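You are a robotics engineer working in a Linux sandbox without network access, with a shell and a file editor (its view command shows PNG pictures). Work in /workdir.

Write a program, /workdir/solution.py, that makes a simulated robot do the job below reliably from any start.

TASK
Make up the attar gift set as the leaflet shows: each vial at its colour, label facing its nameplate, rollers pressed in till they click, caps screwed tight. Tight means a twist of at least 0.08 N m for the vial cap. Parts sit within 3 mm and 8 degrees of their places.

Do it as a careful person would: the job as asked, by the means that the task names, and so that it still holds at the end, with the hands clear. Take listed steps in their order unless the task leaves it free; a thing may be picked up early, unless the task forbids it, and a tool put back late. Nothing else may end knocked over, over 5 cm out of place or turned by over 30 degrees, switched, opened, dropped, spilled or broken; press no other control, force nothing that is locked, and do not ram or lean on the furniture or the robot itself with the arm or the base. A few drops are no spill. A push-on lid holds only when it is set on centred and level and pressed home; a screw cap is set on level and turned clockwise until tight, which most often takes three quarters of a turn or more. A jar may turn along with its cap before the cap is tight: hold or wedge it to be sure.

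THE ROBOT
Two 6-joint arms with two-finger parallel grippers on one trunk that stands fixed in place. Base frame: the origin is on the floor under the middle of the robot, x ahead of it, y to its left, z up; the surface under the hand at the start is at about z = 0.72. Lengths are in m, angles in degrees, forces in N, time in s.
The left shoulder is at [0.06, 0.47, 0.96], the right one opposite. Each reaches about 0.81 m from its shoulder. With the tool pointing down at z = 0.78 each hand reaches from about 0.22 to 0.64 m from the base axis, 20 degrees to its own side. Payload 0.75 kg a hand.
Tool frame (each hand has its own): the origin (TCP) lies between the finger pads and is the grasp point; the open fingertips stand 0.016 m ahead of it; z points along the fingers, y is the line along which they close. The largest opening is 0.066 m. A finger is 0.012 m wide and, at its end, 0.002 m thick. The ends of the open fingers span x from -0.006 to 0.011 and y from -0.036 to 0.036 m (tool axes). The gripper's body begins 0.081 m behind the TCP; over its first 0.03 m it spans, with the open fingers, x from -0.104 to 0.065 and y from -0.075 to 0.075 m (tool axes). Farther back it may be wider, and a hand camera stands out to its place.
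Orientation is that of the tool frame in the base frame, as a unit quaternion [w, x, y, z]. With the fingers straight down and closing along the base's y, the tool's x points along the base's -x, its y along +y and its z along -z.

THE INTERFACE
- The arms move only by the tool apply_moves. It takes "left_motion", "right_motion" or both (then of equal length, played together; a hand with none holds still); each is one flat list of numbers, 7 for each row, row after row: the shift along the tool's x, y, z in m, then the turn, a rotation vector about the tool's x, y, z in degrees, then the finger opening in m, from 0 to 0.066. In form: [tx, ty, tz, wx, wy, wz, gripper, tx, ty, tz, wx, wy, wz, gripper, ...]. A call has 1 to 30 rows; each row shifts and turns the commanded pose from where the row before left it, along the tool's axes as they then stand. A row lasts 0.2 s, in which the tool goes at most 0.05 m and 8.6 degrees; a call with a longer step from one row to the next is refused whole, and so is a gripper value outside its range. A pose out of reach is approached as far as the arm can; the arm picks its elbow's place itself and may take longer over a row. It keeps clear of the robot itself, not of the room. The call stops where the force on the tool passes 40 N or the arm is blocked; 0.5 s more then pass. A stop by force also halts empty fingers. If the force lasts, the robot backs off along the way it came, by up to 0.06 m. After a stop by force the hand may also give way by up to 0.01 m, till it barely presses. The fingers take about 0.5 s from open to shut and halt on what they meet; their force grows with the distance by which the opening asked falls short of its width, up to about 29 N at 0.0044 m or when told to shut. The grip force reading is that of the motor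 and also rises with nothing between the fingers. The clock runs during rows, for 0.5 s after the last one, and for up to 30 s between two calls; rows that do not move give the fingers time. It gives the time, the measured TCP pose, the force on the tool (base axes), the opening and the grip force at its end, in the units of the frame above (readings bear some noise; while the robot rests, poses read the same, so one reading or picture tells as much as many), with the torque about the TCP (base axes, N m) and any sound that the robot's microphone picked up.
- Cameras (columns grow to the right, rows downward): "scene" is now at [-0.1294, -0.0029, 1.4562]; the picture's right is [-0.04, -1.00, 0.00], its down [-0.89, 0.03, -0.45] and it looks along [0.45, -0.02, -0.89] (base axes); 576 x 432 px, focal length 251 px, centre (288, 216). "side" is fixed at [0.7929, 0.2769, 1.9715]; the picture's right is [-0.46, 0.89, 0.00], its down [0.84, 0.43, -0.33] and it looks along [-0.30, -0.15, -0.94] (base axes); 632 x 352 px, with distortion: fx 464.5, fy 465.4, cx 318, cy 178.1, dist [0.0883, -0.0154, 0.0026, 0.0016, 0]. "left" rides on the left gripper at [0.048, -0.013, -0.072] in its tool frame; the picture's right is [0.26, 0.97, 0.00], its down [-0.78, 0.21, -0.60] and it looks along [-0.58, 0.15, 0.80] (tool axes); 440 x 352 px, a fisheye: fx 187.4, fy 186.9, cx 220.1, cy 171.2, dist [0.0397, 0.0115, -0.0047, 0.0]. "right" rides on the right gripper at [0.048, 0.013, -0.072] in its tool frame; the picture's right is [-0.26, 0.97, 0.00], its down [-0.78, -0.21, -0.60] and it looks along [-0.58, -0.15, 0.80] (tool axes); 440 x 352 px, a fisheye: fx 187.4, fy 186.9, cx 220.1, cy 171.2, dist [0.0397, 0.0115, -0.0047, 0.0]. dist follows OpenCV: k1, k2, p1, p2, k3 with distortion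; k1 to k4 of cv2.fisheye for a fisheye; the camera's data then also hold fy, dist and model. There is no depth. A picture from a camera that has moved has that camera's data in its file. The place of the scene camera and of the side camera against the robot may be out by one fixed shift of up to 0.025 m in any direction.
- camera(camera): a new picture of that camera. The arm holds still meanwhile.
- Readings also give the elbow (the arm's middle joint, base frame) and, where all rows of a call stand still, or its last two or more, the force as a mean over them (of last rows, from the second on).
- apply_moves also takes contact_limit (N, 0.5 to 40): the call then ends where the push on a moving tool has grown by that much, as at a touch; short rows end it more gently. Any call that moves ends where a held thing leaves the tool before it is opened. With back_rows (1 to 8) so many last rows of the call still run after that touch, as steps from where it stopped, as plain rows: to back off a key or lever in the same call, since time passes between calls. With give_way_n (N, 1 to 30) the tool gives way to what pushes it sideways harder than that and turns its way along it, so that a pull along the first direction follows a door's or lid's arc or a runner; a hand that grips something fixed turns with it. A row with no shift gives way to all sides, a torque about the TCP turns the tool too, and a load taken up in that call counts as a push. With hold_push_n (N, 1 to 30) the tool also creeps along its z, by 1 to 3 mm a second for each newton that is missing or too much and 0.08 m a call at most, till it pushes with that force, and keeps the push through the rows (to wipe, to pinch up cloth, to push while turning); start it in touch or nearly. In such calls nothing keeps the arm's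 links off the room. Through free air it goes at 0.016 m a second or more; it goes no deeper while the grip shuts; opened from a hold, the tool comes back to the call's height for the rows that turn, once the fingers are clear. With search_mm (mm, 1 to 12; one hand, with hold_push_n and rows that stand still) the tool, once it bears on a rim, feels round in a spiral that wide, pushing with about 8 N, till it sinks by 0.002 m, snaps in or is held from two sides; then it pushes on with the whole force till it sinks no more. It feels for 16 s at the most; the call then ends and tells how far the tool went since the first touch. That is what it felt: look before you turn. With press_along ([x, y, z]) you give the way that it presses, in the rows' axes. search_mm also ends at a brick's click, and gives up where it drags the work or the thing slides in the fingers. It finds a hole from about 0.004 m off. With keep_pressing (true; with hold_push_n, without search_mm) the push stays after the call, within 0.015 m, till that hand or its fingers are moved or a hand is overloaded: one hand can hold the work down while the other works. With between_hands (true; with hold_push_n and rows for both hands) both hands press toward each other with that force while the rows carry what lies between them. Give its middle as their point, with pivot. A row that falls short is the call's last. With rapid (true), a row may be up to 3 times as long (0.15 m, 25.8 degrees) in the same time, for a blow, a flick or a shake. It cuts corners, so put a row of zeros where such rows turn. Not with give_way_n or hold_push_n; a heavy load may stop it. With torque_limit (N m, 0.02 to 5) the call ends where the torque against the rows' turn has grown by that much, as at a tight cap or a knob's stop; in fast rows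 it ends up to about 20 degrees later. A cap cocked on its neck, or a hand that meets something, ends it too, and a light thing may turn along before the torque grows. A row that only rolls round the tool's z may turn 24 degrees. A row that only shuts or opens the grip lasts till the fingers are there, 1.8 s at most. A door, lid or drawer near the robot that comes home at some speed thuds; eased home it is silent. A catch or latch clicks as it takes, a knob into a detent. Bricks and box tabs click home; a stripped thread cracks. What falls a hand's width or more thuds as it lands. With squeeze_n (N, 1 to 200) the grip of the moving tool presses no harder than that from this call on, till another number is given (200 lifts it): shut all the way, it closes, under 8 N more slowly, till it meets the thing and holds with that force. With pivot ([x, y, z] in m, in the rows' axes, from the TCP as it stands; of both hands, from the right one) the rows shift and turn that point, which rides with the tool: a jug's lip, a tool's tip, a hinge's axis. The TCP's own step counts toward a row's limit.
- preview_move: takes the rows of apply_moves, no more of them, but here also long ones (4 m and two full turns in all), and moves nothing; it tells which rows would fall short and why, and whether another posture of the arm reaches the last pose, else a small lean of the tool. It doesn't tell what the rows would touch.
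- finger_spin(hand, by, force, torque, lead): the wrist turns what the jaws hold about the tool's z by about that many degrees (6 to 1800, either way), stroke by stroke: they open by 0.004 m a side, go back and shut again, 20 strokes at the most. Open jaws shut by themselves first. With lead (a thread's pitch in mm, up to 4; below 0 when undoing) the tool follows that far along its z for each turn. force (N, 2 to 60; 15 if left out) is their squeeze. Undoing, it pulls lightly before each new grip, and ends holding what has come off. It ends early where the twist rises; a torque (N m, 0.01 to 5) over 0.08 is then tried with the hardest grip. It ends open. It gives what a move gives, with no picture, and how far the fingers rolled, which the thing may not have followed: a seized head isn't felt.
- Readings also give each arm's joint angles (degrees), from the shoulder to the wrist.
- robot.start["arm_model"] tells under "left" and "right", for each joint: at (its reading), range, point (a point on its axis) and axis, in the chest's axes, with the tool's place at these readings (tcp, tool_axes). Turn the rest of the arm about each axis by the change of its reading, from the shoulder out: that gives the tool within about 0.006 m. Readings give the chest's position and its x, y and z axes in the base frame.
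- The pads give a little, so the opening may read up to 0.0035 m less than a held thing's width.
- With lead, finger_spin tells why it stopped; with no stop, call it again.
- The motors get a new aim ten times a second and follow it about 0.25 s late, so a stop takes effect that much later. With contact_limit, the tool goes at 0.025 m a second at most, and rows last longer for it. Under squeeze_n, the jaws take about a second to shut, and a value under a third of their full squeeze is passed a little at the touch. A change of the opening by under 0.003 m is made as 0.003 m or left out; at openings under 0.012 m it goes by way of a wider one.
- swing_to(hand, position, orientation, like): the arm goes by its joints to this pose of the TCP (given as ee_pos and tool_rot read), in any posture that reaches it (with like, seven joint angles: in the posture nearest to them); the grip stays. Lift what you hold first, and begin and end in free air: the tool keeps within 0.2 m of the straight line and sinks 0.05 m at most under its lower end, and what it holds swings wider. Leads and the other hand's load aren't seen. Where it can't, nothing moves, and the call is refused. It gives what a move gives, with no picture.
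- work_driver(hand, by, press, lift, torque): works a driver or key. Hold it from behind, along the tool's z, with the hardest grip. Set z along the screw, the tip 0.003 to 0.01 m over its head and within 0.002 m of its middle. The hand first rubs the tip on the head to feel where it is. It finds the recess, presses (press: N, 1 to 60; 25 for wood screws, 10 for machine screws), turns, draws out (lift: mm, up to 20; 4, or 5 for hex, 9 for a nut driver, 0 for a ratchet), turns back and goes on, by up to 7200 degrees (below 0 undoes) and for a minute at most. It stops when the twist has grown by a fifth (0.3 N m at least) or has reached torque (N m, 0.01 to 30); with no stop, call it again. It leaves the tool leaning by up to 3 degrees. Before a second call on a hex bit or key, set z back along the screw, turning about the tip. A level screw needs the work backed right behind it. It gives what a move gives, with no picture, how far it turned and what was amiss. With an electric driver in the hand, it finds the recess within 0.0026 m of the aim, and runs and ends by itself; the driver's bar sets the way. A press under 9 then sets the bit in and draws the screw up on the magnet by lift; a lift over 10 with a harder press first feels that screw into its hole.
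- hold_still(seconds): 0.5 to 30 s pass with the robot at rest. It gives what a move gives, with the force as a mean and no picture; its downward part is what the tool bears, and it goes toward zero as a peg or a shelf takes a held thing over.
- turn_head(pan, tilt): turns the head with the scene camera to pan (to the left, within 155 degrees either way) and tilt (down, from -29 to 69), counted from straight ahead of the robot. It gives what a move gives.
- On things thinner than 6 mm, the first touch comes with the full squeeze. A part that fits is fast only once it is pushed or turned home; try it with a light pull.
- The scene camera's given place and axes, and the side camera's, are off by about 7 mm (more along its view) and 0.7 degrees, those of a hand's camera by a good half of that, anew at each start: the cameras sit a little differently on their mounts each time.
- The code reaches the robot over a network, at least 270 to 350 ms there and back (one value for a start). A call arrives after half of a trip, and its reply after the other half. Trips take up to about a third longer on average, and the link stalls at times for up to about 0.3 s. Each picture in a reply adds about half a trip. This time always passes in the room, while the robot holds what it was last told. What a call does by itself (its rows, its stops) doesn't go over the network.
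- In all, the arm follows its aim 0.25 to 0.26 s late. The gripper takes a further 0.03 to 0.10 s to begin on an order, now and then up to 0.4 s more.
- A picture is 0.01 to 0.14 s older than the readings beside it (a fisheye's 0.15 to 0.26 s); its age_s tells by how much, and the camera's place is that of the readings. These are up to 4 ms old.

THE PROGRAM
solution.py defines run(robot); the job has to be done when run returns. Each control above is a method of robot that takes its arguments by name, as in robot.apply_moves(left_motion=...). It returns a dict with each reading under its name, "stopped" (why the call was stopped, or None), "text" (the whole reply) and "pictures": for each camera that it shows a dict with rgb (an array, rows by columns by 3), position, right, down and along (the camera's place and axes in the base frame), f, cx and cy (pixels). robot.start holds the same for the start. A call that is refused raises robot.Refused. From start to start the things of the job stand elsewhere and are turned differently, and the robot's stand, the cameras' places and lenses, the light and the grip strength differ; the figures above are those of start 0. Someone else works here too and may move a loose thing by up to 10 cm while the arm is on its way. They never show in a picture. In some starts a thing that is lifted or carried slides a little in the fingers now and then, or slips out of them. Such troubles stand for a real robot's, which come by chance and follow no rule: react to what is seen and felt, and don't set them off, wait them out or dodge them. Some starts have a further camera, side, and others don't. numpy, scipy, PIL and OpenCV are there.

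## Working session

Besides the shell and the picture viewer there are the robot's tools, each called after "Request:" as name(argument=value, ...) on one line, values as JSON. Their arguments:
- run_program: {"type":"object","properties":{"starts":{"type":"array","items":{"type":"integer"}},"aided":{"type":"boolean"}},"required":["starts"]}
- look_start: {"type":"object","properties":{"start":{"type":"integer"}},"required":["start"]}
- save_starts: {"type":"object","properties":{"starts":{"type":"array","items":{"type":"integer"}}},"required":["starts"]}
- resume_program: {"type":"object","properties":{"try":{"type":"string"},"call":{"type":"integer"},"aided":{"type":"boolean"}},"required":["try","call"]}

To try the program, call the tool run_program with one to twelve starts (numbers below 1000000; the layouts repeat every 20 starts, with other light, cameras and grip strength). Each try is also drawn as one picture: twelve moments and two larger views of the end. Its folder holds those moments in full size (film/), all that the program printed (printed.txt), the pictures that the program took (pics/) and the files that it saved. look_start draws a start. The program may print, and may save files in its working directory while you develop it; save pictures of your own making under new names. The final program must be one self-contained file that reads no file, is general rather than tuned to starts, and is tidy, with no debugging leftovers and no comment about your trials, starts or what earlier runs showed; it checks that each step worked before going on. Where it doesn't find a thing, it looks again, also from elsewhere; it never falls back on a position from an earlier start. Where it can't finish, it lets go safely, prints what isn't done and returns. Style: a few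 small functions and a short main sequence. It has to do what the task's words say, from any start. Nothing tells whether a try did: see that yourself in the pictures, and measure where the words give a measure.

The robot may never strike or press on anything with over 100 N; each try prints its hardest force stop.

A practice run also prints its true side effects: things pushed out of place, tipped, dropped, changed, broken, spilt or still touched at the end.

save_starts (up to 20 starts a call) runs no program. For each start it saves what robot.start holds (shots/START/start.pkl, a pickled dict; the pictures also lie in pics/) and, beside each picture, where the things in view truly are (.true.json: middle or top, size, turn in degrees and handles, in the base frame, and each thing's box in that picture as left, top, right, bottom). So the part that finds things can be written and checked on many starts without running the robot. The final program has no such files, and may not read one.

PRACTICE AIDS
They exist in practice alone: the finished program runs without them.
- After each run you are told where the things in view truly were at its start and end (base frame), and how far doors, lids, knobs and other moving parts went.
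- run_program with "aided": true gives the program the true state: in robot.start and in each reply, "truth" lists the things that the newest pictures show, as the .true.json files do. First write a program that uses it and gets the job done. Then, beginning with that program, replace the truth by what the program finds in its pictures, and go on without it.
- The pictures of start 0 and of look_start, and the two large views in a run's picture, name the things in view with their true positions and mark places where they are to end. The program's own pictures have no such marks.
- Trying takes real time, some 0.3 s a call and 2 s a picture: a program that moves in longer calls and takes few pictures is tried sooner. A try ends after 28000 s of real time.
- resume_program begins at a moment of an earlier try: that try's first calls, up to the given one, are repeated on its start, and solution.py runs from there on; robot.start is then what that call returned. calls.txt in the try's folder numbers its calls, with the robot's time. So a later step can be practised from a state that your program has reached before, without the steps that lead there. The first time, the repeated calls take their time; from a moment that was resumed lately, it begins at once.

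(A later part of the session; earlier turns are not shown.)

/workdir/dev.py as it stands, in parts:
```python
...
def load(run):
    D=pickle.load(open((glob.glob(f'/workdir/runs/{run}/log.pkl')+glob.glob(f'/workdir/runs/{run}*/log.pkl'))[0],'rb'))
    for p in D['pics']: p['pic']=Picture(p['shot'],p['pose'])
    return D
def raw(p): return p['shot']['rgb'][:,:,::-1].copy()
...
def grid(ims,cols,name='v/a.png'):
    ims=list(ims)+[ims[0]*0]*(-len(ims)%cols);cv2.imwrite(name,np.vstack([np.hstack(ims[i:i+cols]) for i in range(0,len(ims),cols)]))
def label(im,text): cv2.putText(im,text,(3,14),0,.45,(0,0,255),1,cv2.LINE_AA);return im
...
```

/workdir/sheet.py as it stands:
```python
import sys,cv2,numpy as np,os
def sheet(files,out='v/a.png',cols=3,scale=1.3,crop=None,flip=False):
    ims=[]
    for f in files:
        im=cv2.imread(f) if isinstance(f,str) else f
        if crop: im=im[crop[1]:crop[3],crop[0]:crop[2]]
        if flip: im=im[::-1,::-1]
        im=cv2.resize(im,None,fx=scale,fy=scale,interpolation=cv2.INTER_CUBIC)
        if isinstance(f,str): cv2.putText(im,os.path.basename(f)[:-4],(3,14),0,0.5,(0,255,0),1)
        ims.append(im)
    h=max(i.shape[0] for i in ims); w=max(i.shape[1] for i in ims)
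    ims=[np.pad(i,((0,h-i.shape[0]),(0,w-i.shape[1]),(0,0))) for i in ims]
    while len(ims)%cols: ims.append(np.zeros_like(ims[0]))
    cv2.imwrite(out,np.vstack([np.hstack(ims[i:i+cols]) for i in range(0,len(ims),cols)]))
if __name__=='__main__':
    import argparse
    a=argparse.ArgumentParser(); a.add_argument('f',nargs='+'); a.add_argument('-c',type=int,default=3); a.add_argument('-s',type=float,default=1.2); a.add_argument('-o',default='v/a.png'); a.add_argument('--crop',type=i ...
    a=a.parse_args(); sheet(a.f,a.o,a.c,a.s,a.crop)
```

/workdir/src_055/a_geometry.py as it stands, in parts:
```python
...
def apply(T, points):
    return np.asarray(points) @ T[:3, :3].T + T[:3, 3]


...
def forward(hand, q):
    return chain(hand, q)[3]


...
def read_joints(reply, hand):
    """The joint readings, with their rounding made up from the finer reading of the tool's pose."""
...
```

```bash
cd /workdir && cat src/i_steps.py src/z_main.py
```

```text
# ---------------------------------------------------------------- the steps of the job
STROKE, TWIST, BEARING, PITCH = 150 * DEG, 0.1, 7, 0.002
ROLLER_LOOSE, ROLLER_HOME, CAP_LOOSE = NECK_TOP - 0.007, NECK_TOP - 0.008, NECK_TOP - 0.007
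INSETS = (0.006, 0.004, 0.007)
AIMS = ((-0.9, 0), (-0.9, 0), (-2, 0), (0.2, 0), (-1.2, 1.3), (-1.2, -1.3), (-3.1, 0), (1.2, 0))


def fit_stand(bench, arm, picture):
    """Renews the stand's pose from a near picture; it may have been pushed by a centimetre."""
    def fit_from(x, y):
        shift = bench.stand[:3, :3] @ (x * MM, y * MM, 0)
        return fit_outline([picture], pieces, shifted(bench.stand, shift), (4, 4, 0.5, 0.3, 0.3, 3), (5, 3, 2, 2),
                           hiding + [body + shift for body in bench.hiding()])

    pieces = STAND_FACE + [POCKETS[vial.name] for vial in VIALS if bench.stage[vial] == EMPTY]
    hiding = [apply(part.pose, part.kind.hull) for part in bench.parts if part.level > TABLE]
    hiding += [apply(arm.tool @ arm.held, 1.15 * arm.part.kind.hull), *arm.fingers] if arm.part else []
    for steps in ((0, -5, 5), (0, -5, 5, -10, 10, -15, 15)):
        fit = max((fit_from(x, y) for x in steps for y in steps),
                  key=lambda fit: fit.count * fit.score - 0.5 * apart(fit.pose[:, 3], bench.stand[:, 3]) / MM)
        if fit.score > 0.8:
            break
    if fit.score < 0.6 or fit.count < 8:
        raise Trouble("the stand is not where it was seen")
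    bench.stand = level_pose(*fit.pose[:2, 3], heading(fit.pose[:, 0]), STAND_TOP)


def look_at_stand(bench, arm):
    blocks = bench.blocks() + [slab(0)]
    picture = look_at(bench.use(arm), bench.stand[:3, 3], (0.17, 0.2, 0.24), blocks, lambda sight: -2 * sight[2])
    fit_stand(bench, arm, picture)


def place_stand(bench):
    """Brings the stand to where the hands reach straight down to its pockets; with vials in it, it is slid."""
    carry = None if any(map(bench.on_stand, bench.parts)) else plan_stand(bench)
    if carry is None:
        return
    arm, grasp = carry.arm, carry.grasp
    look_at_stand(bench, arm)
    arm.opening = min(grasp.opening, grasp.width + 0.013)
    come_above(bench, arm, bench.stand @ grasp.pose)
    fit_stand(bench, arm, arm.look())
    stand, bench.stand = Part(STAND_KIND, bench.stand), carry.end
    if any(bench.stage.values()):
        clasp(bench, arm, stand, stand.pose, grasp)
        move(arm, carry.end @ grasp.pose, 0.008, touching=True)
        let_go(arm)
    else:
        take(bench, arm, stand, stand.pose, grasp)
        set_down(bench, arm, carry.end, bench.blocks(bench))
    look_at_stand(bench, arm)


def is_seated(bench, part):
    """Whether a vial that was lost has dropped into its own pocket, the right way round."""
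    def near(angle):
        gap = to_vector(inverse(bench.pocket(part.kind, VIAL_FOOT)) @ part.pose)
        return np.linalg.norm(gap[:3]) < 0.004 and np.linalg.norm(gap[3:]) < angle

    return near(np.inf) and bench.inspect(part) and near(8 * DEG)


def seat_vial(bench, vial):
    if is_seated(bench, bench.loose(vial)):
        return bench.parts.remove(bench.loose(vial))
    arm, _ = fetch(bench, vial, vial, -0.003)
    for inset in INSETS:
        travel(arm, bench.pocket(vial, 0.024) @ inverse(arm.held), bench.blocks() + [slab(0)])
        picture = arm.look()
        find_in_hand(arm, picture, vial.pieces + [(ring + 0.06 * UP, step, False) for ring, step, _ in NECK], 1.5, 3)
        fit_stand(bench, arm, picture)
        corner = np.sign(apply(inverse(bench.pocket(vial)), SHOULDER[arm.hand])) * [0.012, 0.012, 0]
        if tilt_in(arm, bench.pocket(vial), corner, inset):
            return let_go(arm)
        move(arm, shifted(arm.tool, 0.025 * UP))
    raise Trouble(f"the {vial.name} vial does not go into its pocket")


def find_on_axis(picture, pieces, T, spread):
    """Finds an upright round thing at T's height, within some mm of T; returns its pose and the fit's score."""
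    starts = [shifted(T, np.array([x, y, 0]) * spread * MM) for x in (0, -1, 1) for y in (0, -1, 1)]
    sigma = (spread, spread, 0.2, 0.1, 0.1, 0.1)
    fits = [fit_outline([picture], pieces, start, sigma, (4, 3, 2, 2)) for start in starts]
    fit = max(fits, key=lambda fit: fit.score - 0.03 * np.linalg.norm((fit.pose - T)[:2, 3]) / MM)
    return shifted(T, (fit.pose - T)[:3, 3] * [1, 1, 0]), fit.score


def aims(arm, goal):
    """The offsets for try after try: mostly toward the shoulder, for a part that meets the rim slides away from it."""
    outward = rot_z(heading(goal[:3, 3] - SHOULDER[arm.hand]))
    return [outward @ (out * MM, aside * MM, 0) for out, aside in AIMS]


def sight_neck(bench, arm, vial, goal, rise, offset):
    """Stops short of the neck with the held part, finds both in one picture and comes above the neck.

    Returns the part's pose on the rim, with the offset added.
    """
    kind, tool = arm.part.kind, shifted(goal, 0.028 * UP) @ inverse(arm.held)
    ahead, eye = pointing(tool), apply(tool, arm.mount[:3, 3]) - goal[:3, 3]
    brim = kind.radius * ahead + (0.024 + kind.length) * UP
    hidden = (eye + (brim - eye) * eye[2] / (eye - brim)[2]) @ ahead
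    travel(arm, shifted(tool, -max(3 * kind.radius + 0.024, hidden + 0.01) * ahead), bench.blocks() + [slab(0)])
    picture = arm.look()
    top, pieces, height = (ROLLER_TOP, NECK, NECK_TOP) if kind is ROLLER else (CAP_TOP, ROLLER_TOP, ROLLER_HOME)
    find_in_hand(arm, picture, top, rise, 1.2)
    fit_stand(bench, arm, picture)
    neck, score = find_on_axis(picture, pieces, bench.pocket(vial, height), 1.5)
    if score < 0.5:
        raise Trouble(f"the {vial.name} vial's neck is not where it should be")
    rim = pose(np.r_[neck[:2, 3], STAND_TOP + NECK_TOP] + offset, goal[:3, :3])
    move(arm, shifted(rim, 0.022 * UP) @ inverse(arm.held))
    return rim


def set_roller(bench, vial):
    """Sets a roller loosely into the neck. It first touches the rim on purpose, to feel how high that is."""
    arm, goal = fetch(bench, ROLLER, vial, NECK_TOP - 0.004)
    on_rim = -0.005 * (goal @ inverse(arm.held))[:3, 1]
    for count, offset in enumerate([on_rim] + aims(arm, goal)):
        depth = dip_in(arm, sight_neck(bench, arm, vial, goal, 0.2 if count else 0.6, offset))
        if count and depth > INSIDE:
            return let_go(arm)
        arm.held = inverse(arm.tool) @ shifted(arm.tool @ arm.held, (min(depth, 0.0005) if count else depth) * UP)
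        move(arm, shifted(arm.tool, 0.025 * UP))
    raise Trouble(f"the roller does not find the {vial.name} vial's neck")


def set_cap(bench, vial):
    arm, goal = fetch(bench, CAP, vial, NECK_TOP - 0.004)
    for offset in aims(arm, goal)[:6]:
        if slip_over(arm, sight_neck(bench, arm, vial, goal, 1.5, offset)):
            return let_go(arm)
        move(arm, shifted(arm.tool, 0.025 * UP))
    raise Trouble(f"the cap does not go over the {vial.name} vial's roller")


def come_upright(bench, vial, height, opening, rolls):
    """Brings the better arm straight above the vial; returns it and its pose with the tips so high over the rim."""
    above, options = leaning(bench.pocket(vial, NECK_TOP + height + 0.016)[:3, 3], 0, 0), []
    for arm, roll in itertools.product(bench.arms, rolls):
        q = solve_joints(arm.hand, above)
        if q is not None:
            T = forward(arm.hand, np.r_[q[:5], roll * DEG])
            options.append((strain(arm, T, opening, bench.blocks(vial)), arm, T))
    cost, arm, T = min(options, key=lambda option: option[0], default=(np.inf, None, None))
    if cost == np.inf:
        raise Trouble(f"the {vial.name} vial is out of reach")
    arm.opening = opening
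    come_above(bench, arm, T)
    return arm, T


def over(T, thing, x=0.0):
    """The tool pose T shifted on its level, so that an upright thing lies at that x of the tool."""
    return shifted(T, (thing[:3, 3] - apply(T, (x, 0, 0))) * [1, 1, 0])


def right_up(bench, vial):
    """Stands up what leans on the neck, by nearly closing the fingers round it from several sides."""
    for roll in (-45, 45, -45):
        arm, T = come_upright(bench, vial, 0.003, 0.05, [roll])
        lower(arm, over(T, bench.pocket(vial), PADS[0]))
        for opening in (0.024, 0.017, 0.05):
            arm.grip(opening, 5)
        move(arm, shifted(T, HOVER))


def press_roller(bench, vial):
    """Presses on the roller's ball with nearly shut fingertips until it clicks."""
    def clicked():
        return any("snap" in sound for sound in bench.sounds[vial])

    for rolls in ((0, -45, 45, -90, 90), (-90, 90), (45, -45)):
        arm, T = come_upright(bench, vial, 0.0135, 0.004, rolls)
        picture = arm.look()
        fit_stand(bench, arm, picture)
        roller, score = find_on_axis(picture, ROLLER_TOP, bench.pocket(vial, ROLLER_LOOSE), 1.5)
        ball = np.median(picture.sample(picture.light, apply(roller, lathe((1, 17), (2.5, 17)))), 0)
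        if score > 0.55 and ball.min() > 0.39 * ball.max():
            lower(arm, over(T, roller, PADS[0]))
            for _ in range(10):
                if clicked() or not arm.push(5) or arm.load > 35:
                    break
            arm.line(shifted(T, HOVER))
            if clicked():
                return
        elif score > 0.55:
            break
        right_up(bench, vial)
    bench.stage[vial] = SEATED
    raise Trouble(f"no roller clicks into the {vial.name} vial")


def turn_cap(bench, arm, vial, stroke):
    """One stroke, bearing down so that the stand does not turn along; returns how far the cap went."""
    arm.grip(0)
    if abs(arm.gap - 2 * CAP.radius) > 0.003:
        let_go(arm)
        bench.stage[vial] = CLICKED
        raise Trouble(f"no cap stands on the {vial.name} vial")
    move(arm, shifted(arm.tool, -0.002 * UP), touching=True)
    arm.push(BEARING)
    angle = arm.twist(stroke, TWIST if stroke > 0 else 3 * TWIST)
    arm.relax()
    arm.grip(0.036)
    return angle


def screw_cap(bench, vial):
    """Screws the cap down until the twist stops two strokes in a row at the same place.

    A cap that binds within three quarters of a turn is cocked, and is turned back.
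    """
    arm, T = come_upright(bench, vial, 0.004, 0.036, [-STROKE / 2 / DEG])
    stopped = bound = False
    for _ in range(12):
        picture, sunk = arm.look(), min(bench.turns[vial] * PITCH, 0.005)
        fit_stand(bench, arm, picture)
        cap, score = find_on_axis(picture, CAP_TOP, bench.pocket(vial, CAP_LOOSE - sunk), 1.5)
        T = over(T, cap if score > 0.55 else bench.pocket(vial), 0.7 * MM)
        move(arm, T)
        arm.settle(T, PADS, level=0.7 * MM, tries=6)
        angle = turn_cap(bench, arm, vial, -STROKE / 2 if bound else STROKE)
        bench.turns[vial] += angle / (2 * np.pi)
        stopped, bound = not bound and angle < STROKE - 4 * DEG, not bound and stopped and angle < 45 * DEG
        if bound and bench.turns[vial] > 0.75:
            return move(arm, shifted(arm.tool, HOVER))
        move(arm, T)
    raise Trouble(f"the {vial.name} vial's cap does not get tight")


def put_away(bench, arm):
    """Puts what the hand holds on the nearest free place."""
    kind, T = arm.part.kind, arm.tool @ arm.held
    if kind is STAND_KIND:
        return set_down(bench, arm, level_pose(*T[:2, 3], heading(T[:, 0]), STAND_TOP), bench.room)
    ways, blocks = {(arm, Grasp(inverse(arm.held), arm.gap, arm.gap + 0.013, 0)): (0, None)}, bench.blocks()
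    places = [place for spot in free_spots(bench, blocks) for place in resting_poses(kind, spot, True)]
    costs = [cheapest(ways, place, blocks, 100)[0] + 5 * apart(place[:, 3], T[:, 3]) - 5 * place[2, 2] * (kind in VIALS)
             for place in places]
    set_down(bench, arm, places[np.argmin(costs)], blocks)


def free_hands(bench):
    """Lifts the hands and puts what they still hold on the table."""
    for arm in bench.arms:
        if not arm.part and arm.opening < arm.gap - 0.002:
            arm.relax()
            let_go(arm)
        raised = shifted(arm.tool, 0.03 * UP)
        if raised[2, 3] < TABLE + 0.14 and reachable(arm.hand, raised) is not None:
            arm.line(raised)
        if arm.part and arm.gap > 0.006:
            put_away(bench, arm)
        arm.part = None


def look_around(bench):
    for arm in bench.arms:
        arm.opening = OPEN
    bench.stand = find_stand(bench.use(bench.arms[0]))
    look_at_stand(bench, bench.arms[0])
    bench.survey()


def may_be_in_place(bench, vial):
    """Whether a roller or cap that gave trouble may be on the vial after all: it was lost there, or is not found."""
    lost_there = any(apart((arm.tool @ arm.held)[:, 3], bench.pocket(vial)[:, 3]) < 0.015
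                     for arm in bench.arms if arm.part and arm.gap < 0.006)
    return bench.stage[vial] in (SEATED, CLICKED) and (lost_there or bench.tries[vial] % 3 == 0)


def next_step(bench):
    """Does what comes next: the vials first, then the rollers, then the caps.

    A vial that gave trouble waits its turn, unless it lies in the others' way. Pressing and screwing find out
    for themselves whether their part is there.
    """
    in_the_way = [part.kind for part in bench.parts if bench.on_stand(part)]
    vial = min(VIALS, key=lambda vial: ((bench.stage[vial] + 1) // 2, vial not in in_the_way, bench.tries[vial]))
    stage = bench.stage[vial]
    bench.tries[vial] += 1
    for arm in bench.arms:
        arm.sounds = bench.sounds[vial]
    try:
        (seat_vial, set_roller, press_roller, set_cap, screw_cap)[stage](bench, vial)
    except Trouble:
        if bench.stage[vial] == stage and may_be_in_place(bench, vial):
            bench.stage[vial] += 1
        raise
    bench.stage[vial], bench.tries[vial], bench.approaches[vial] = stage + 1, 0, []
# ---------------------------------------------------------------- the main sequence
ATTEMPTS = 25
MISSING = ("is not in the stand", "has no roller", "has a loose roller", "has no cap", "has a loose cap")


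def make_up_set(bench):
    """Works from whatever state the table is in to the finished set."""
    free_hands(bench)
    if bench.stand is None:
        bench.stand = calibrate(bench.arms)
    look_around(bench)
    place_stand(bench)
    while min(bench.stage.values()) < TIGHT:
        next_step(bench)


def withdraw(bench):
    free_hands(bench)
    for arm in bench.arms:
        park(arm)


def persist(robot, bench, task, attempts):
    for _ in range(attempts):
        try:
            return task(bench)
        except (Trouble, robot.Refused, ValueError, IndexError, cv2.error) as trouble:
            print(f"Setback: {trouble}.")


def run(robot):
    bench = Bench(robot)
    persist(robot, bench, make_up_set, ATTEMPTS)
    persist(robot, bench, withdraw, 3)
    for vial, stage in bench.stage.items():
        name = f"{vial.name} vial"
        print(f"The {name} is finished." if stage == TIGHT else f"Not done: the {name} {MISSING[stage]}.")
```

```bash
cd /workdir && cat t81.py; ls; ls tries | tail -12; cat dev.py
```

```text
from dev import *
D=pickle.load(open('runs/051_start80/log.pkl','rb'))
p=[p for p in D['pics'] if p['n']==336][0]; off=D['cal']['left'][0]
for c in D['log']:
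    if 322<=c[1]<=336:
        r=c[4]
        if 'left_ee_pos' not in r: continue
        T=forward('left',read_joints(r,'left')+off)
        print(c[1],c[2],(T@p['held'])[:3,3]*1e3,r['left_opening'],r['left_contact_force'],[ (t['centre'],t['tilt']) for t in (r.get('truth') or []) if 'plug' in t['name'] and abs(t['centre'][0]-.29)<.04 and t['centre'][1]<.06], [l for l in r['text'].split('\n') if 'heard' in l])
ims=[label(cv2.resize(raw(q),None,fx=1.3,fy=1.3),str(q['n'])) for q in D['pics'] if q['n'] in (327,336)]
grid(ims,2)
ba.py
build.sh
cal
calls.py
cam.py
ctx.sh
dbuild.sh
dev.py
devarm.py
e1.py
e10.py
e11.py
e12.py
e13.py
e14.py
e15.py
e16.py
e2.py
e3.py
e4.py
e5.py
e6.py
e7.py
e8.py
e9.py
err.py
exp.py
exp_drop.py
exp_full.py
exp_real.py
faults.py
fitstand.py
geo.py
harness.py
keep.py
kin.py
layouts.py
mont.py
moved.py
os_.py
pics
rep.sh
runs
sheet.py
shots
show_truth.py
solution.py
src
src_016
src_022
src_033
src_035
src_039
src_044
src_048
src_055
start0
sub.py
sv.py
t1.py
t10.py
t11.py
t12.py
t13.py
t14.py
t15.py
t16.py
t17.py
t18.py
t19.py
t2.py
t20.py
t21.py
t22.py
t23.py
t24.py
t25.py
t26.py
t27.py
t28.py
t29.py
t3.py
t30.py
t31.py
t32.py
t33.py
t34.py
t35.py
t36.py
t37.py
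t38.py
t39.py
t4.py
t40.py
t41.py
t42.py
t43.py
t44.py
t45.py
t46.py
t47.py
t48.py
t49.py
t5.py
t50.py
t51.py
t52.py
t53.py
t54.py
t55.py
t56.py
t57.py
t58.py
t59.py
t6.py
t60.py
t61.py
t62.py
t63.py
t64.py
t65.py
t66.py
t67.py
t68.py
t69.py
t7.py
t70.py
t71.py
t72.py
t73.py
t74.py
t75.py
t76.py
t77.py
t78.py
t79.py
t8.py
t80.py
t81.py
t9.py
tags.py
v
import glob,pickle,sys,os
for _f in sorted(glob.glob('/workdir/src/[a-y]_*.py')): exec(compile(open(_f).read(),_f,'exec'))
from sheet import sheet
np.set_printoptions(precision=2,suppress=True,linewidth=200)
def given_pose(p):
    U,_,V=np.linalg.svd(np.column_stack([p['right'],p['down'],p['along']])); return pose(p['position'],U@V)
def show(pic,gain=0.55): return (np.clip(pic.light*gain,0,1)**(1/2.2)*255).astype(np.uint8)[:,:,::-1].copy()
def draw(im,uv,s,col=(0,0,255),off=(0,0)):
    for u in np.asarray(uv).reshape(-1,2): cv2.circle(im,(int(((u[0]-off[0]+.5)*s-.5)*16),int(((u[1]-off[1]+.5)*s-.5)*16)),14,col,-1,cv2.LINE_AA,4)
def zoom(pic,centre,half=50,s=4,pts=(),gain=0.55):
    c=np.round(centre).astype(int);off=c-half
    im=np.pad(show(pic,gain),((400,400),(400,400),(0,0)));o=np.clip(off+400,0,[im.shape[1]-2*half,im.shape[0]-2*half]);im=im[o[1]:o[1]+2*half,o[0]:o[0]+2*half]
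    im=cv2.resize(im,None,fx=s,fy=s,interpolation=cv2.INTER_CUBIC)
    for k,uv in enumerate(pts): draw(im,uv,s,[(255,0,0),(0,0,255),(0,160,0),(255,0,255)][k%4],off)
    return im
def load(run):
    D=pickle.load(open((glob.glob(f'/workdir/runs/{run}/log.pkl')+glob.glob(f'/workdir/runs/{run}*/log.pkl'))[0],'rb'))
    for p in D['pics']: p['pic']=Picture(p['shot'],p['pose'])
    return D
def raw(p): return p['shot']['rgb'][:,:,::-1].copy()
U6=np.repeat([1e3,57.296],3)
def plane(pic,T,u=(-20,20),v=(-5,65),s=8,gain=.5,grid=5):
    """picture laid on the x-z plane of T (mm), with a grid"""
    U,V=np.meshgrid(np.arange(u[0],u[1],1/s),np.arange(v[1],v[0],-1/s))
    im=lookup(show(pic,gain),pic.pixels(apply(T,np.dstack([U,0*U,V])*MM)),cv2.INTER_CUBIC).copy()
    for a in range(int(np.ceil(u[0]/grid))*grid,u[1],grid):
        for b in range(int(np.ceil(v[0]/grid))*grid,v[1],grid):
            cv2.circle(im,(int((a-u[0])*s),int((v[1]-b)*s)),1 if (a%10 or b%10) else 2,(255,0,0) if a and b else (0,0,255),-1)
    return im
def facing(T,eye):
    e=apply(inverse(T),eye);return T@pose((0,0,0),rot_z(heading(e)+np.pi/2))
def poly_dist(pic,corners,pts):
    """signed pixel distance of pts from a convex piece's outline"""
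    ring=silhouette(corners,pic.eye)-pic.eye
    inward=unit(np.cross(ring,np.roll(ring,-1,0)))
    return -(unit(pic.rays(pts))@inward.T).min(1)*pic.focal[0]
def fit_shape(sets,make,p0,psig,sigma=(3,3,.05,.1,.1,5),reaches=(3,2,2,2),view_sigma=0.4):
    """sets: list of (pictures,T). returns params, poses"""
    p=np.array(p0,float);Ts=[T for _,T in sets];nv=sum(len(s[0]) for s in sets);sh=np.zeros((nv,2))
    for reach in reaches:
        obs=[];M=make(p);v=0
        for k,(pics,_) in enumerate(sets):
            for pic in pics:
                eye=apply(inverse(Ts[k]),pic.eye)
                for m,piece in enumerate(M):
                    pts,al=outline(piece[0],eye);keep=np.ones(len(pts),bool)
                    for o in M:
                        if o is not piece and o[2] and piece[2]: keep&=~covered(pts,o[0],eye,.004)
                    if len(piece)>3: keep&=piece[3](pts,eye)
                    if keep.sum()<2: continue
                    e,n,f,_=find_edges(pic,apply(Ts[k],pts[keep]),al[keep]@Ts[k][:3,:3].T,np.tile(piece[1],(keep.sum(),1)),reach)
                    if f.any(): obs.append((k,v,pic,m,e[f]))
                v+=1
        sg=np.array(sigma)*np.repeat([MM,DEG],3)
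        def res(x):
            M=make(x[:len(p)]);TT=[Ts[k]@from_vector(x[len(p)+6*k:][:6]*sg) for k in range(len(sets))];S=x[len(p)+6*len(sets):].reshape(-1,2)
            return np.concatenate([poly_dist(pic,apply(TT[k],M[m][0]),e+S[v]) for k,v,pic,m,e in obs]+[(x[:len(p)]-p0)/psig*.3,x[len(p):len(p)+6*len(sets)]*.3,S.ravel()/view_sigma*.3*3])
        r=least_squares(res,np.r_[p,np.zeros(6*len(sets)),sh.ravel()],loss='soft_l1',f_scale=.3,max_nfev=12,diff_step=None,x_scale=1.0)
        p=r.x[:len(p)];Ts=[Ts[k]@from_vector(r.x[len(p)+6*k:][:6]*sg) for k in range(len(sets))];sh=r.x[len(p)+6*len(sets):].reshape(-1,2)
        print(p,'med',np.median(abs(r.fun)).round(3),len(r.fun))
    return p,Ts
def overlay(pic,M,T,half=40,s=5,gain=.5):
    pts,al,st=model_edges([m[:3] for m in M],apply(inverse(T),pic.eye))
    uv=pic.pixels(apply(T,pts));return zoom(pic,(uv.min(0)+uv.max(0))/2,half,s,[uv],gain)
def lying_at(c,yaw,length): 
    return pose(c,rot_z(yaw)@rot_y(np.pi/2))@pose((0,0,-length/2))
def recal(D):
    for p in D['pics']:
        o,m,e=D['cal'][p['hand']];p['pic'].pose=forward(p['hand'],p['readings']+o)@m@from_vector(e)
    return D
DS=(0,1,2,3,5,6,7,9,12,15,16,19)
def data(s):
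    D=pickle.load(open(f'runs/009_start{s}/log.pkl','rb'));parts,fix,stand=pickle.load(open(f'runs/009_start{s}/parts.pkl','rb'))
    P=[p for p in D['pics'] if p['tag']]
    for p in P: p['pic']=Picture(p['shot'],p['pose'])
    return P,parts,fix,stand
def grid(ims,cols,name='v/a.png'):
    ims=list(ims)+[ims[0]*0]*(-len(ims)%cols);cv2.imwrite(name,np.vstack([np.hstack(ims[i:i+cols]) for i in range(0,len(ims),cols)]))
def label(im,text): cv2.putText(im,text,(3,14),0,.45,(0,0,255),1,cv2.LINE_AA);return im
def true_of(p,name,near):
    c=[t for t in (p['truth'] or []) if {'roller':'plug','cap':'vial cap'}.get(name,name) in t['name']]
    return min(c,key=lambda t:np.linalg.norm(t['centre']-near)) if c else Nonels: cannot access 'tries': No such file or directory
```

```bash
cd /workdir && cat src/c_arm.py src/e_moves.py
```

```text
# ---------------------------------------------------------------- one arm
STICTION = np.array([0.15, 0.85, 0.3, 0.15, 0.2, 0.15]) * DEG
TRUST, WIDENING = np.array([0.6, 0.9, 0.6, 0.5, 0.4, 0.5]), np.array([0.2, 0.35, 0.3, 0.1, 0.1, 0.1])
LEAST_TURN = np.array([0.04, 0.08, 0.1, 0.08, 0.06, 0.2]) * DEG
STIFFNESS = np.array([70, 260, 225, 30, 90, 10])
OPEN = 0.066
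STRIDE = 0.004
# Slices of one finger: z, the x range and the y range, in mm.
FINGER = np.vstack([lattice((x0, x1), (y0, y1), (z, z), 7) for z, x0, x1, y0, y1 in (
    (16, -3, 8, 0, 2), (12, -4, 9, 0, 3), (6, -5, 10, 0, 5.5), (0, -7, 12, 1, 8), (-8, -11, 14, 1, 12),
    (-18, -15, 16, 2, 16), (-30, -20, 19, 4, 22), (-42, -25, 24, 5, 25), (-54, -27, 38, 5, 27), (-68, -27, 42, 5, 28))])


def finger_points(opening):
    finger = FINGER + [0, opening / 2, 0]
    return np.vstack([finger, finger * [1, -1, 1]])


class Trouble(Exception):
    """A step did not work."""


class Arm:
    """An arm with soft, sticking joints whose readings are off by constant angles."""

    def __init__(self, robot, hand):
        self.robot, self.hand, self.reply = robot, hand, robot.start
        self.offset, self.mount, self.mount_error = np.zeros(6), None, np.zeros(6)
        self.command, self.sag, self.stiction = self.readings, np.zeros(6), STICTION.copy()
        self.opening, self.sounds = OPEN, []
        self.part, self.held = None, None

    @property
    def readings(self):
        return read_joints(self.reply, self.hand)

    @property
    def joints(self):
        return self.readings + self.offset

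    @property
    def tool(self):
        return forward(self.hand, self.joints)

    @property
    def gap(self):
        return self.reply[self.hand + "_opening"]

    @property
    def load(self):
        """How hard something pushes the tool up, the joints' friction included."""
        return self.reply[self.hand + "_contact_force"][2]

    @property
    def fingers(self):
        """The fingers as bodies that hide what is behind them."""
        return [apply(self.tool, finger[finger[:, 2] > -0.06]) for finger in np.split(finger_points(self.gap), 2)]

    def look(self):
        shot = self.robot.camera(camera=self.hand)["pictures"][self.hand]
        if self.mount is None:
            axes = Rotation.from_matrix(np.column_stack([shot["right"], shot["down"], shot["along"]]))
            self.mount = inverse(forward(self.hand, self.readings)) @ pose(shot["position"], axes.as_matrix())
        picture = Picture(shot, self.tool @ self.mount @ from_vector(self.mount_error))
        return picture if self.part else picture.without(self.fingers)

    def rows(self, start, end, stride):
        count = 1
        while True:
            poses = [forward(self.hand, q) for q in np.linspace(start, end, count + 1)]
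            steps = np.array([to_vector(inverse(a) @ b) for a, b in zip(poses, poses[1:])])
            size = max(np.linalg.norm(steps[:, :3], axis=1).max() / stride,
                       np.linalg.norm(steps[:, 3:], axis=1).max() / (8 * DEG), abs(end - start).max() / count / 0.2)
            if size <= 1:
                return [[*step[:3], *(step[3:] / DEG), self.opening] for step in steps]
            count = int(np.ceil(count * size))

    def send(self, rows, **options):
        for first in range(0, len(rows), 30):
            motion = [float(value) for row in rows[first:first + 30] for value in row]
            self.reply = self.robot.apply_moves(**{self.hand + "_motion": motion}, **options)
            self.sounds += self.reply["text"].split("heard:")[1:]
            if self.reply["stopped"] or "out of reach" in self.reply["text"]:
                self.command = self.readings + (0 if self.reply["stopped"] else self.sag)
                return False
        return True

    def play(self, commands, stride=0.035, **options):
        """Plays joint commands as rows."""
        commands = [self.command] + list(commands)
        self.command = commands[-1]
        return self.send([row for a, b in zip(commands, commands[1:]) for row in self.rows(a, b, stride)], **options)

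    def follow(self, path, stride=0.035, touching=False):
        """Leads the true joints along a path, with each command ahead by the joint's sag and stiction."""
        start = last = self.joints
        commands, way = [], np.zeros(6)
        for q in path:
            before, way = way, np.sign(q - last) * (abs(q - last) > 0.5 * LEAST_TURN)
            lead = self.sag + way * self.stiction - self.offset
            if (way != before)[1:3].any() and abs(q - last).max() > 1.5 * DEG:
                commands.append(last + lead)
            commands.append(q + lead)
            last = q
        done = self.play(commands, stride)
        if done and not touching:
            self.learn(way, self.joints - start)
        return done

    def learn(self, way, moved):
        """Updates each joint's sag and stiction from how far it trails its command."""
        trail = self.command - self.readings - self.sag
        surplus = trail - np.where(way != 0, way * self.stiction, np.clip(trail, -self.stiction, self.stiction))
        surplus = np.clip(surplus, -1.5 * DEG, 1.5 * DEG)
        if abs(moved).max() > 5 * DEG:
            self.sag += 0.8 * surplus
            return
        stuck = (way != 0) & (abs(moved) < 0.06 * DEG)
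        surplus = (surplus + stuck * way * 0.1 * self.stiction) * TRUST
        self.sag += surplus * (1 - WIDENING)
        self.stiction = np.clip(self.stiction + way * surplus * WIDENING, 0.7 * STICTION, 1.5 * STICTION)

    def line(self, target, stride=0.012, touching=False):
        """Moves the tool straight to a pose."""
        start = self.tool
        shift, turn = target[:3, 3] - start[:3, 3], to_vector(inverse(start) @ target) * [0, 0, 0, 1, 1, 1]
        count = int(max(np.linalg.norm(shift) / 0.02, np.linalg.norm(turn) / (6 * DEG))) + 1
        path = [self.solve(shifted(start @ from_vector(turn * k / count), shift * k / count))
                for k in range(1, count + 1)]
        return self.follow(path, stride, touching)

    def solve(self, target):
        q = reachable(self.hand, target, 5 * DEG)
        if q is None:
            raise Trouble("a pose is out of reach")
        return q

    def miss(self, target, point=(0, 0, 0)):
        """How far a point of the tool, and its orientation, are from where the target pose has them."""
        tool = self.tool
        return np.r_[apply(target, point) - apply(tool, point), to_vector(target @ inverse(tool))[3:]]

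    def blocked(self, target):
        return self.load > 13 and self.miss(target)[2] < 0

    def settle(self, target, point=(0, 0, 0), level=0.6 * MM, height=1.2 * MM, angle=1 * DEG, tries=12):
        """Nudges the joints until a point of the tool is in place; the wrist stands in for stuck joints."""
        weight = 1 / np.array([level, level, height, angle, angle, angle])
        for _ in range(tries):
            miss = self.miss(target, point) * weight
            if max(np.hypot(*miss[:2]), abs(miss[2]), np.linalg.norm(miss[3:])) < 1:
                return True
            J = jacobian(self.hand, self.joints)
            J[:3] += np.cross(J[3:].T, self.tool[:3, :3] @ point).T
            J, best = J * weight[:, None], (np.inf, None)
            for free in itertools.product((0, 1), repeat=6):
                step = np.linalg.lstsq(J * free, miss, rcond=None)[0]
                cost = np.sum((J @ step - miss) ** 2) + np.dot([0.15, 0.5, 0.6, 0.1, 0.1, 0.05], free)
                if any(free) and cost < best[0] and (abs(step) >= LEAST_TURN * free).all():
                    best = cost, step
            if best[1] is None or self.blocked(target) or not self.follow([self.joints + best[1]]):
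                break
        return False

    def glide(self, *shifts):
        """Shifts the command without any turn, giving way: the kind of move that the arm repeats exactly."""
        start, rows = forward(self.hand, self.command), []
        gain = jacobian(self.hand, self.joints)[:3] @ np.linalg.inv(jacobian(self.hand, self.command))[:, :3]
        shifts = np.linalg.solve(gain, np.transpose(shifts)).T
        for shift in shifts:
            count = int(np.linalg.norm(shift) / STRIDE) + 1
            rows += [[*(shift @ start[:3, :3] / count), 0, 0, 0, self.opening]] * count
        self.command = solve_joints(self.hand, shifted(start, shifts.sum(0)))
        return self.send(rows, give_way_n=30)

    def push(self, force):
        """Adds a downward force by leading each joint as far as its share of the load deflects it."""
        lead = jacobian(self.hand, self.joints)[2] * -force / STIFFNESS
        return self.play([self.command + lead] * 2, 0.005)

    def relax(self):
        self.play([self.readings + self.sag])

    def twist(self, angle, torque):
        """Rolls the tool slowly, until the twist against it has grown to the torque; returns how far it got."""
        start = self.readings[5]
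        self.command = self.command + [0, 0, 0, 0, 0, angle]
        self.send([[0, 0, 0, 0, 0, angle / DEG / 30, self.opening]] * 30, torque_limit=torque)
        return self.readings[5] - start

    def grip(self, opening, squeeze=200):
        self.opening = opening
        self.send([[0] * 6 + [opening]], squeeze_n=squeeze)
# ---------------------------------------------------------------- keeping clear of things
PALM = np.vstack([lattice((-30, 40), (-75, 75), (-81, -111), 30), lattice((-104, 65), (-35, 35), (-81, -141), 35),
                  lattice((-35, 35), (-35, 35), (-170, -230), 35), lattice((40, 65), (-30, 30), (-68, -68), 30)])


def block(T, x, y, z, rounding=0):
    """An obstacle: a box whose ranges are given in mm in the frame T."""
    ranges = np.array([x, y, z]) * MM
    return inverse(T @ pose(ranges.mean(1))), (ranges[:, 1] - ranges[:, 0]) / 2 - rounding * MM, rounding * MM


def clearance(points, blocks):
    """The least distance from the points to the obstacles; below zero within one."""
    least = np.inf
    for into, half, rounding in blocks:
        beyond = abs(apply(into, points)) - half
        distance = np.linalg.norm(np.maximum(beyond, 0), axis=-1) + np.minimum(beyond.max(-1), 0) - rounding
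        least = np.minimum(least, distance.min(-1))
    return least


def slab(height):
    return block(pose((0, 0, TABLE)), (-999, 1999), (-1999, 1999), (-999, height))


def leaflet_block(x, yaw=0.0, y=(-999, 999)):
    return block(level_pose(x, 0, yaw, TABLE) @ pose(rotation=rot_y(25 * DEG)), (0, 300), y, (-99, 310))


ROBOT = [block(pose((0, 0, TABLE)), (-999, 190), (-999, 999), (-99, 115)),
         block(pose(), (-130, 135), (-120, 120), (0, 1600))]
UNEXPLORED = (slab(95), *ROBOT, leaflet_block(0.62))


def body_points(hand, q):
    elbow, wrist, _, tool = chain(hand, q)
    return np.vstack([apply(tool, PALM), np.linspace(wrist, elbow, 8) - 0.035 * UP])


def arm_points(arm, q):
    carried = finger_points(max(arm.opening, arm.gap))
    if arm.part:
        carried = np.vstack([carried, apply(arm.held, arm.part.kind.hull)])
    return np.vstack([body_points(arm.hand, q), apply(forward(arm.hand, q), carried)])


def travel(arm, target, blocks=UNEXPLORED):
    """Goes by the joints to a pose in free air, rising on the way as far as needed."""
    start, goal = arm.joints, arm.solve(target)

    def room(a, b):
        count = int(abs(b - a).max() / (5 * DEG)) + 3
        return clearance(np.vstack([arm_points(arm, q) for q in np.linspace(a, b, count)]), blocks)

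    needed = min(room(start, start), room(goal, goal), 0.016) - 0.003
    for rise in np.array([0, 2.5, 5, 8, 12, 17, 23, 32]) * DEG:
        path = [start, start - [0, rise, 0, 0, 0, 0], goal - [0, rise, 0, 0, 0, 0], goal]
        if room(path[1], path[2]) > needed:
            break
    if not arm.follow(path[1:] if rise else [goal]):
        raise Trouble("the arm was stopped on its way")


def viewpoint(arm, target, distance, rotation, aside=0.18):
    """The tool pose with that orientation whose camera sees the target clear of the fingers."""
    eye = np.array([0.048, -0.013 if arm.hand == "left" else 0.013, -0.072])
    return pose(target - rotation @ (eye + distance * unit(np.array([-aside, 0, 1]))), rotation)


def viewpoints(arm, target, distances):
    """All reachable poses for looking at a target from above, with their joint angles."""
    outward, found = heading(target - SHOULDER[arm.hand]), []
    for distance, aside, turn, lean, roll in itertools.product(
            distances, (0.15, 0.4), range(-160, 181, 20), range(0, 61, 15), range(6)):
        rotation = leaning(target, outward + turn * DEG, lean * DEG)[:3, :3] @ rot_z(roll * np.pi / 3)
        if (rotation @ unit(np.array([-aside, 0, 1])))[2] < -0.6 and (lean or 0 <= turn < 60):
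            T = viewpoint(arm, target, distance, rotation, aside)
            found.append((T, reachable(arm.hand, T)))
    return [(T, q) for T, q in found if q is not None]


def look_at(arm, target, distances, blocks, dislike):
    """A picture of a target from the clear viewpoint whose line of sight is disliked least."""
    def cost(option):
        T, q = option
        sight = unit(apply(T, arm.mount[:3, 3]) - target)
        return dislike(sight) + 0.15 * np.linalg.norm((q - now) * [1, 1, 1, 1, 1, 0.4])

    now = arm.joints
    for T, q in sorted(viewpoints(arm, target, distances), key=cost):
        if clearance(arm_points(arm, q), blocks) > 0.015:
            travel(arm, T, blocks)
            return arm.look()
    raise Trouble("there is no place to look from")


def park(arm):
    place = leaning(SHOULDER[arm.hand] + [0.34, 0, 0.02], 0, 0)
    if np.linalg.norm(arm.tool[:3, 3] - place[:3, 3]) > 0.03:
        travel(arm, place)


# ---------------------------------------------------------------- calibration
def find_stand(arm):
    """Looks for the stand from above, from several places if need be."""
    for x, y, turn in ((0.46, 0, 0), (0.40, 0.08, 20), (0.50, 0, -15), (0.36, -0.05, 0)):
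        middle = np.array([x, y, STAND_TOP])
        rotation = leaning(middle, heading(middle - SHOULDER[arm.hand]) + turn * DEG, 25 * DEG)[:3, :3]
        travel(arm, viewpoint(arm, middle, 0.27, rotation))
        fit = search_stand(arm.look(), middle, 0.18, np.arange(0, 360, 4) * DEG)
        if fit.score > 0.6 and fit.count > 80:
            return level_pose(*fit.pose[:2, 3], heading(fit.pose[:, 0]), STAND_TOP)
    raise Trouble("the stand was not found")


def varied(options, count):
    """So many viewpoints whose postures differ most, in an order that is short to travel."""
    features = np.array([np.r_[2 * q[:5], np.cos(q[5]), np.sin(q[5])] for _, q in options])
    chosen = [int(np.argmin(np.linalg.norm(features - features.mean(0), axis=1)))]
    while len(chosen) < count:
        chosen.append(int(np.argmax(np.linalg.norm(features[:, None] - features[chosen], axis=2).min(1))))
    return [options[i][0] for i in sorted(chosen, key=lambda i: options[i][1][5])]


def calibrate(arms):
    """Learns where each hand truly is from many looks at the stand; returns the stand's pose."""
    for _ in range(3):
        views = []
        for arm in arms[::-1]:
            park(arm)
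        for count, arm in enumerate(arms, 1):
            stand = find_stand(arm)
            options = [(T, q) for T, q in viewpoints(arm, stand[:3, 3], (0.19, 0.22))
                       if clearance(arm_points(arm, q), UNEXPLORED) > 0.025]
            for T in varied(options, 9):
                travel(arm, T)
                views.append(View(arm, arm.readings, arm.look()))
                views[-1].take(search_stand(views[-1].picture, stand[:3, 3], 0.045,
                                            heading(stand[:, 0]) + np.arange(-10, 11, 2) * DEG))
                if any(view.stand is not None for view in views):
                    stand = adjust(arms[:count], views, stand)
            park(arm)
        for view in views:
            view.take(fit_outline([view.picture], STAND, stand, (3, 3, 3, 2, 2, 2), (4, 3, 2, 2)))
        stand = adjust(arms, views, stand)
        if all(sum(view.error < 4 for view in views if view.arm is arm) >= 7 for arm in arms):
            return stand
    raise Trouble("the hand cameras could not be calibrated")
```

```bash
cd /workdir && cat > t82.py <<'E'
from dev import *
D=pickle.load(open('runs/055_start96/log.pkl','rb'))
for c in D['log']:
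    if 752<=c[1]<=774:
        r=c[4]
        if 'left_ee_pos' not in r: print(c[1],c[2]); continue
        h='left' if c[1]<763 else 'right'
        T=forward(h,read_joints(r,h)+D['cal'][h][0])
        print(c[1],c[2],h,apply(T,(0,0,.016))*1e3,r[h+'_opening'],r[h+'_contact_force'],[ (t['centre'],t['tilt']) for t in (r.get('truth') or []) if ('cap' in t['name']) and abs(t['centre'][0]-.29)<.07 and t['centre'][1]<.07], [l for l in r['text'].split('\n') if 'heard' in l])
ims=[label(cv2.resize(raw(q),None,fx=1.3,fy=1.3),str(q['n'])) for q in D['pics'] if q['n'] in (749,765,775,776)]
grid(ims,2)
E
OMP_NUM_THREADS=1 python3 t82.py
```

```text
752 apply_moves left [286.06   6.07 818.44] 0.0216 [-4.3, 3.1, 2.4] [([0.338, 0.062, 0.731], 90), ([0.29, 0.008, 0.819], 1)] []
753 apply_moves left [287.29   7.27 818.01] 0.0216 [-2.4, 1.9, -0.3] [([0.338, 0.062, 0.731], 90), ([0.291, 0.01, 0.819], 0)] []
754 apply_moves left [287.62   6.9  811.42] 0.0216 [-5.3, 4.7, 2.7] [([0.338, 0.062, 0.731], 90), ([0.292, 0.009, 0.812], 0)] []
755 apply_moves left [288.05   5.96 806.53] 0.0216 [-5.0, 4.9, 1.3] [([0.338, 0.062, 0.731], 90), ([0.292, 0.008, 0.807], 1)] []
756 apply_moves left [287.72   5.81 802.5 ] 0.0216 [-6.1, 5.8, 3.3] [([0.338, 0.062, 0.731], 90), ([0.292, 0.008, 0.803], 1)] []
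757 apply_moves left [288.56   6.08 801.6 ] 0.0222 [1.7, -1.3, 0.7] [([0.338, 0.062, 0.731], 90), ([0.293, 0.008, 0.802], 1)] []
758 apply_moves left [288.55   6.09 801.59] 0.0262 [-2.6, 2.3, 1.1] [([0.338, 0.062, 0.731], 90), ([0.292, 0.009, 0.796], 0)] []
759 apply_moves left [288.2    6.33 800.47] 0.0352 [2.6, -1.7, 1.0] [([0.338, 0.062, 0.731], 90), ([0.292, 0.009, 0.796], 0)] []
760 apply_moves left [287.8    7.37 844.33] 0.0352 [5.2, -3.7, -3.7] [([0.338, 0.062, 0.731], 90), ([0.292, 0.009, 0.796], 0)] []
761 camera
762 hold_still left [287.8    7.37 844.33] 0.0352 [4.6, -4.9, -3.3] [([0.338, 0.062, 0.731], 90), ([0.292, 0.009, 0.796], 0)] []
763 apply_moves right [ 399.97 -482.55  961.54] 0.0036 [6.5, 0.1, 0.3] [([0.338, 0.062, 0.731], 90), ([0.292, 0.009, 0.796], 0)] []
764 apply_moves right [277.61   7.73 841.2 ] 0.0356 [-2.9, -7.5, 0.4] [([0.338, 0.062, 0.731], 90), ([0.292, 0.009, 0.796], 0)] []
765 camera
766 apply_moves right [289.97  14.18 810.35] 0.0352 [-3.6, -7.3, 18.6] [([0.338, 0.062, 0.731], 90), ([0.3, 0.016, 0.798], 11)] []
767 apply_moves right [289.89  17.15 814.65] 0.0002 [1.9, 4.7, 4.7] [([0.338, 0.062, 0.731], 90), ([0.3, 0.017, 0.798], 9)] []
768 apply_moves right [289.84  17.17 814.65] 0.0002 [1.4, 5.0, 4.9] [([0.338, 0.062, 0.731], 90), ([0.3, 0.017, 0.798], 9)] []
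769 apply_moves right [289.96  17.6  814.66] 0.0046 [2.2, 5.4, 2.1] [([0.338, 0.062, 0.731], 90), ([0.299, 0.016, 0.798], 8)] []
770 apply_moves right [290.1   18.17 814.64] 0.0136 [2.2, 5.5, 1.0] [([0.338, 0.062, 0.731], 90), ([0.293, 0.01, 0.796], 0)] []
771 apply_moves right [290.03  22.61 871.03] 0.0136 [1.7, 1.6, -4.1] [([0.338, 0.062, 0.731], 90), ([0.293, 0.01, 0.796], 0)] []
772 apply_moves right [ 404.79 -468.85  983.81] 0.0656 [6.1, -0.8, 0.9] [([0.338, 0.062, 0.731], 90), ([0.293, 0.01, 0.796], 0)] []
773 apply_moves right [ 404.71 -469.02  983.81] 0.0656 [5.6, -0.1, 0.4] [([0.338, 0.062, 0.731], 90), ([0.293, 0.01, 0.796], 0)] []
774 camera
```

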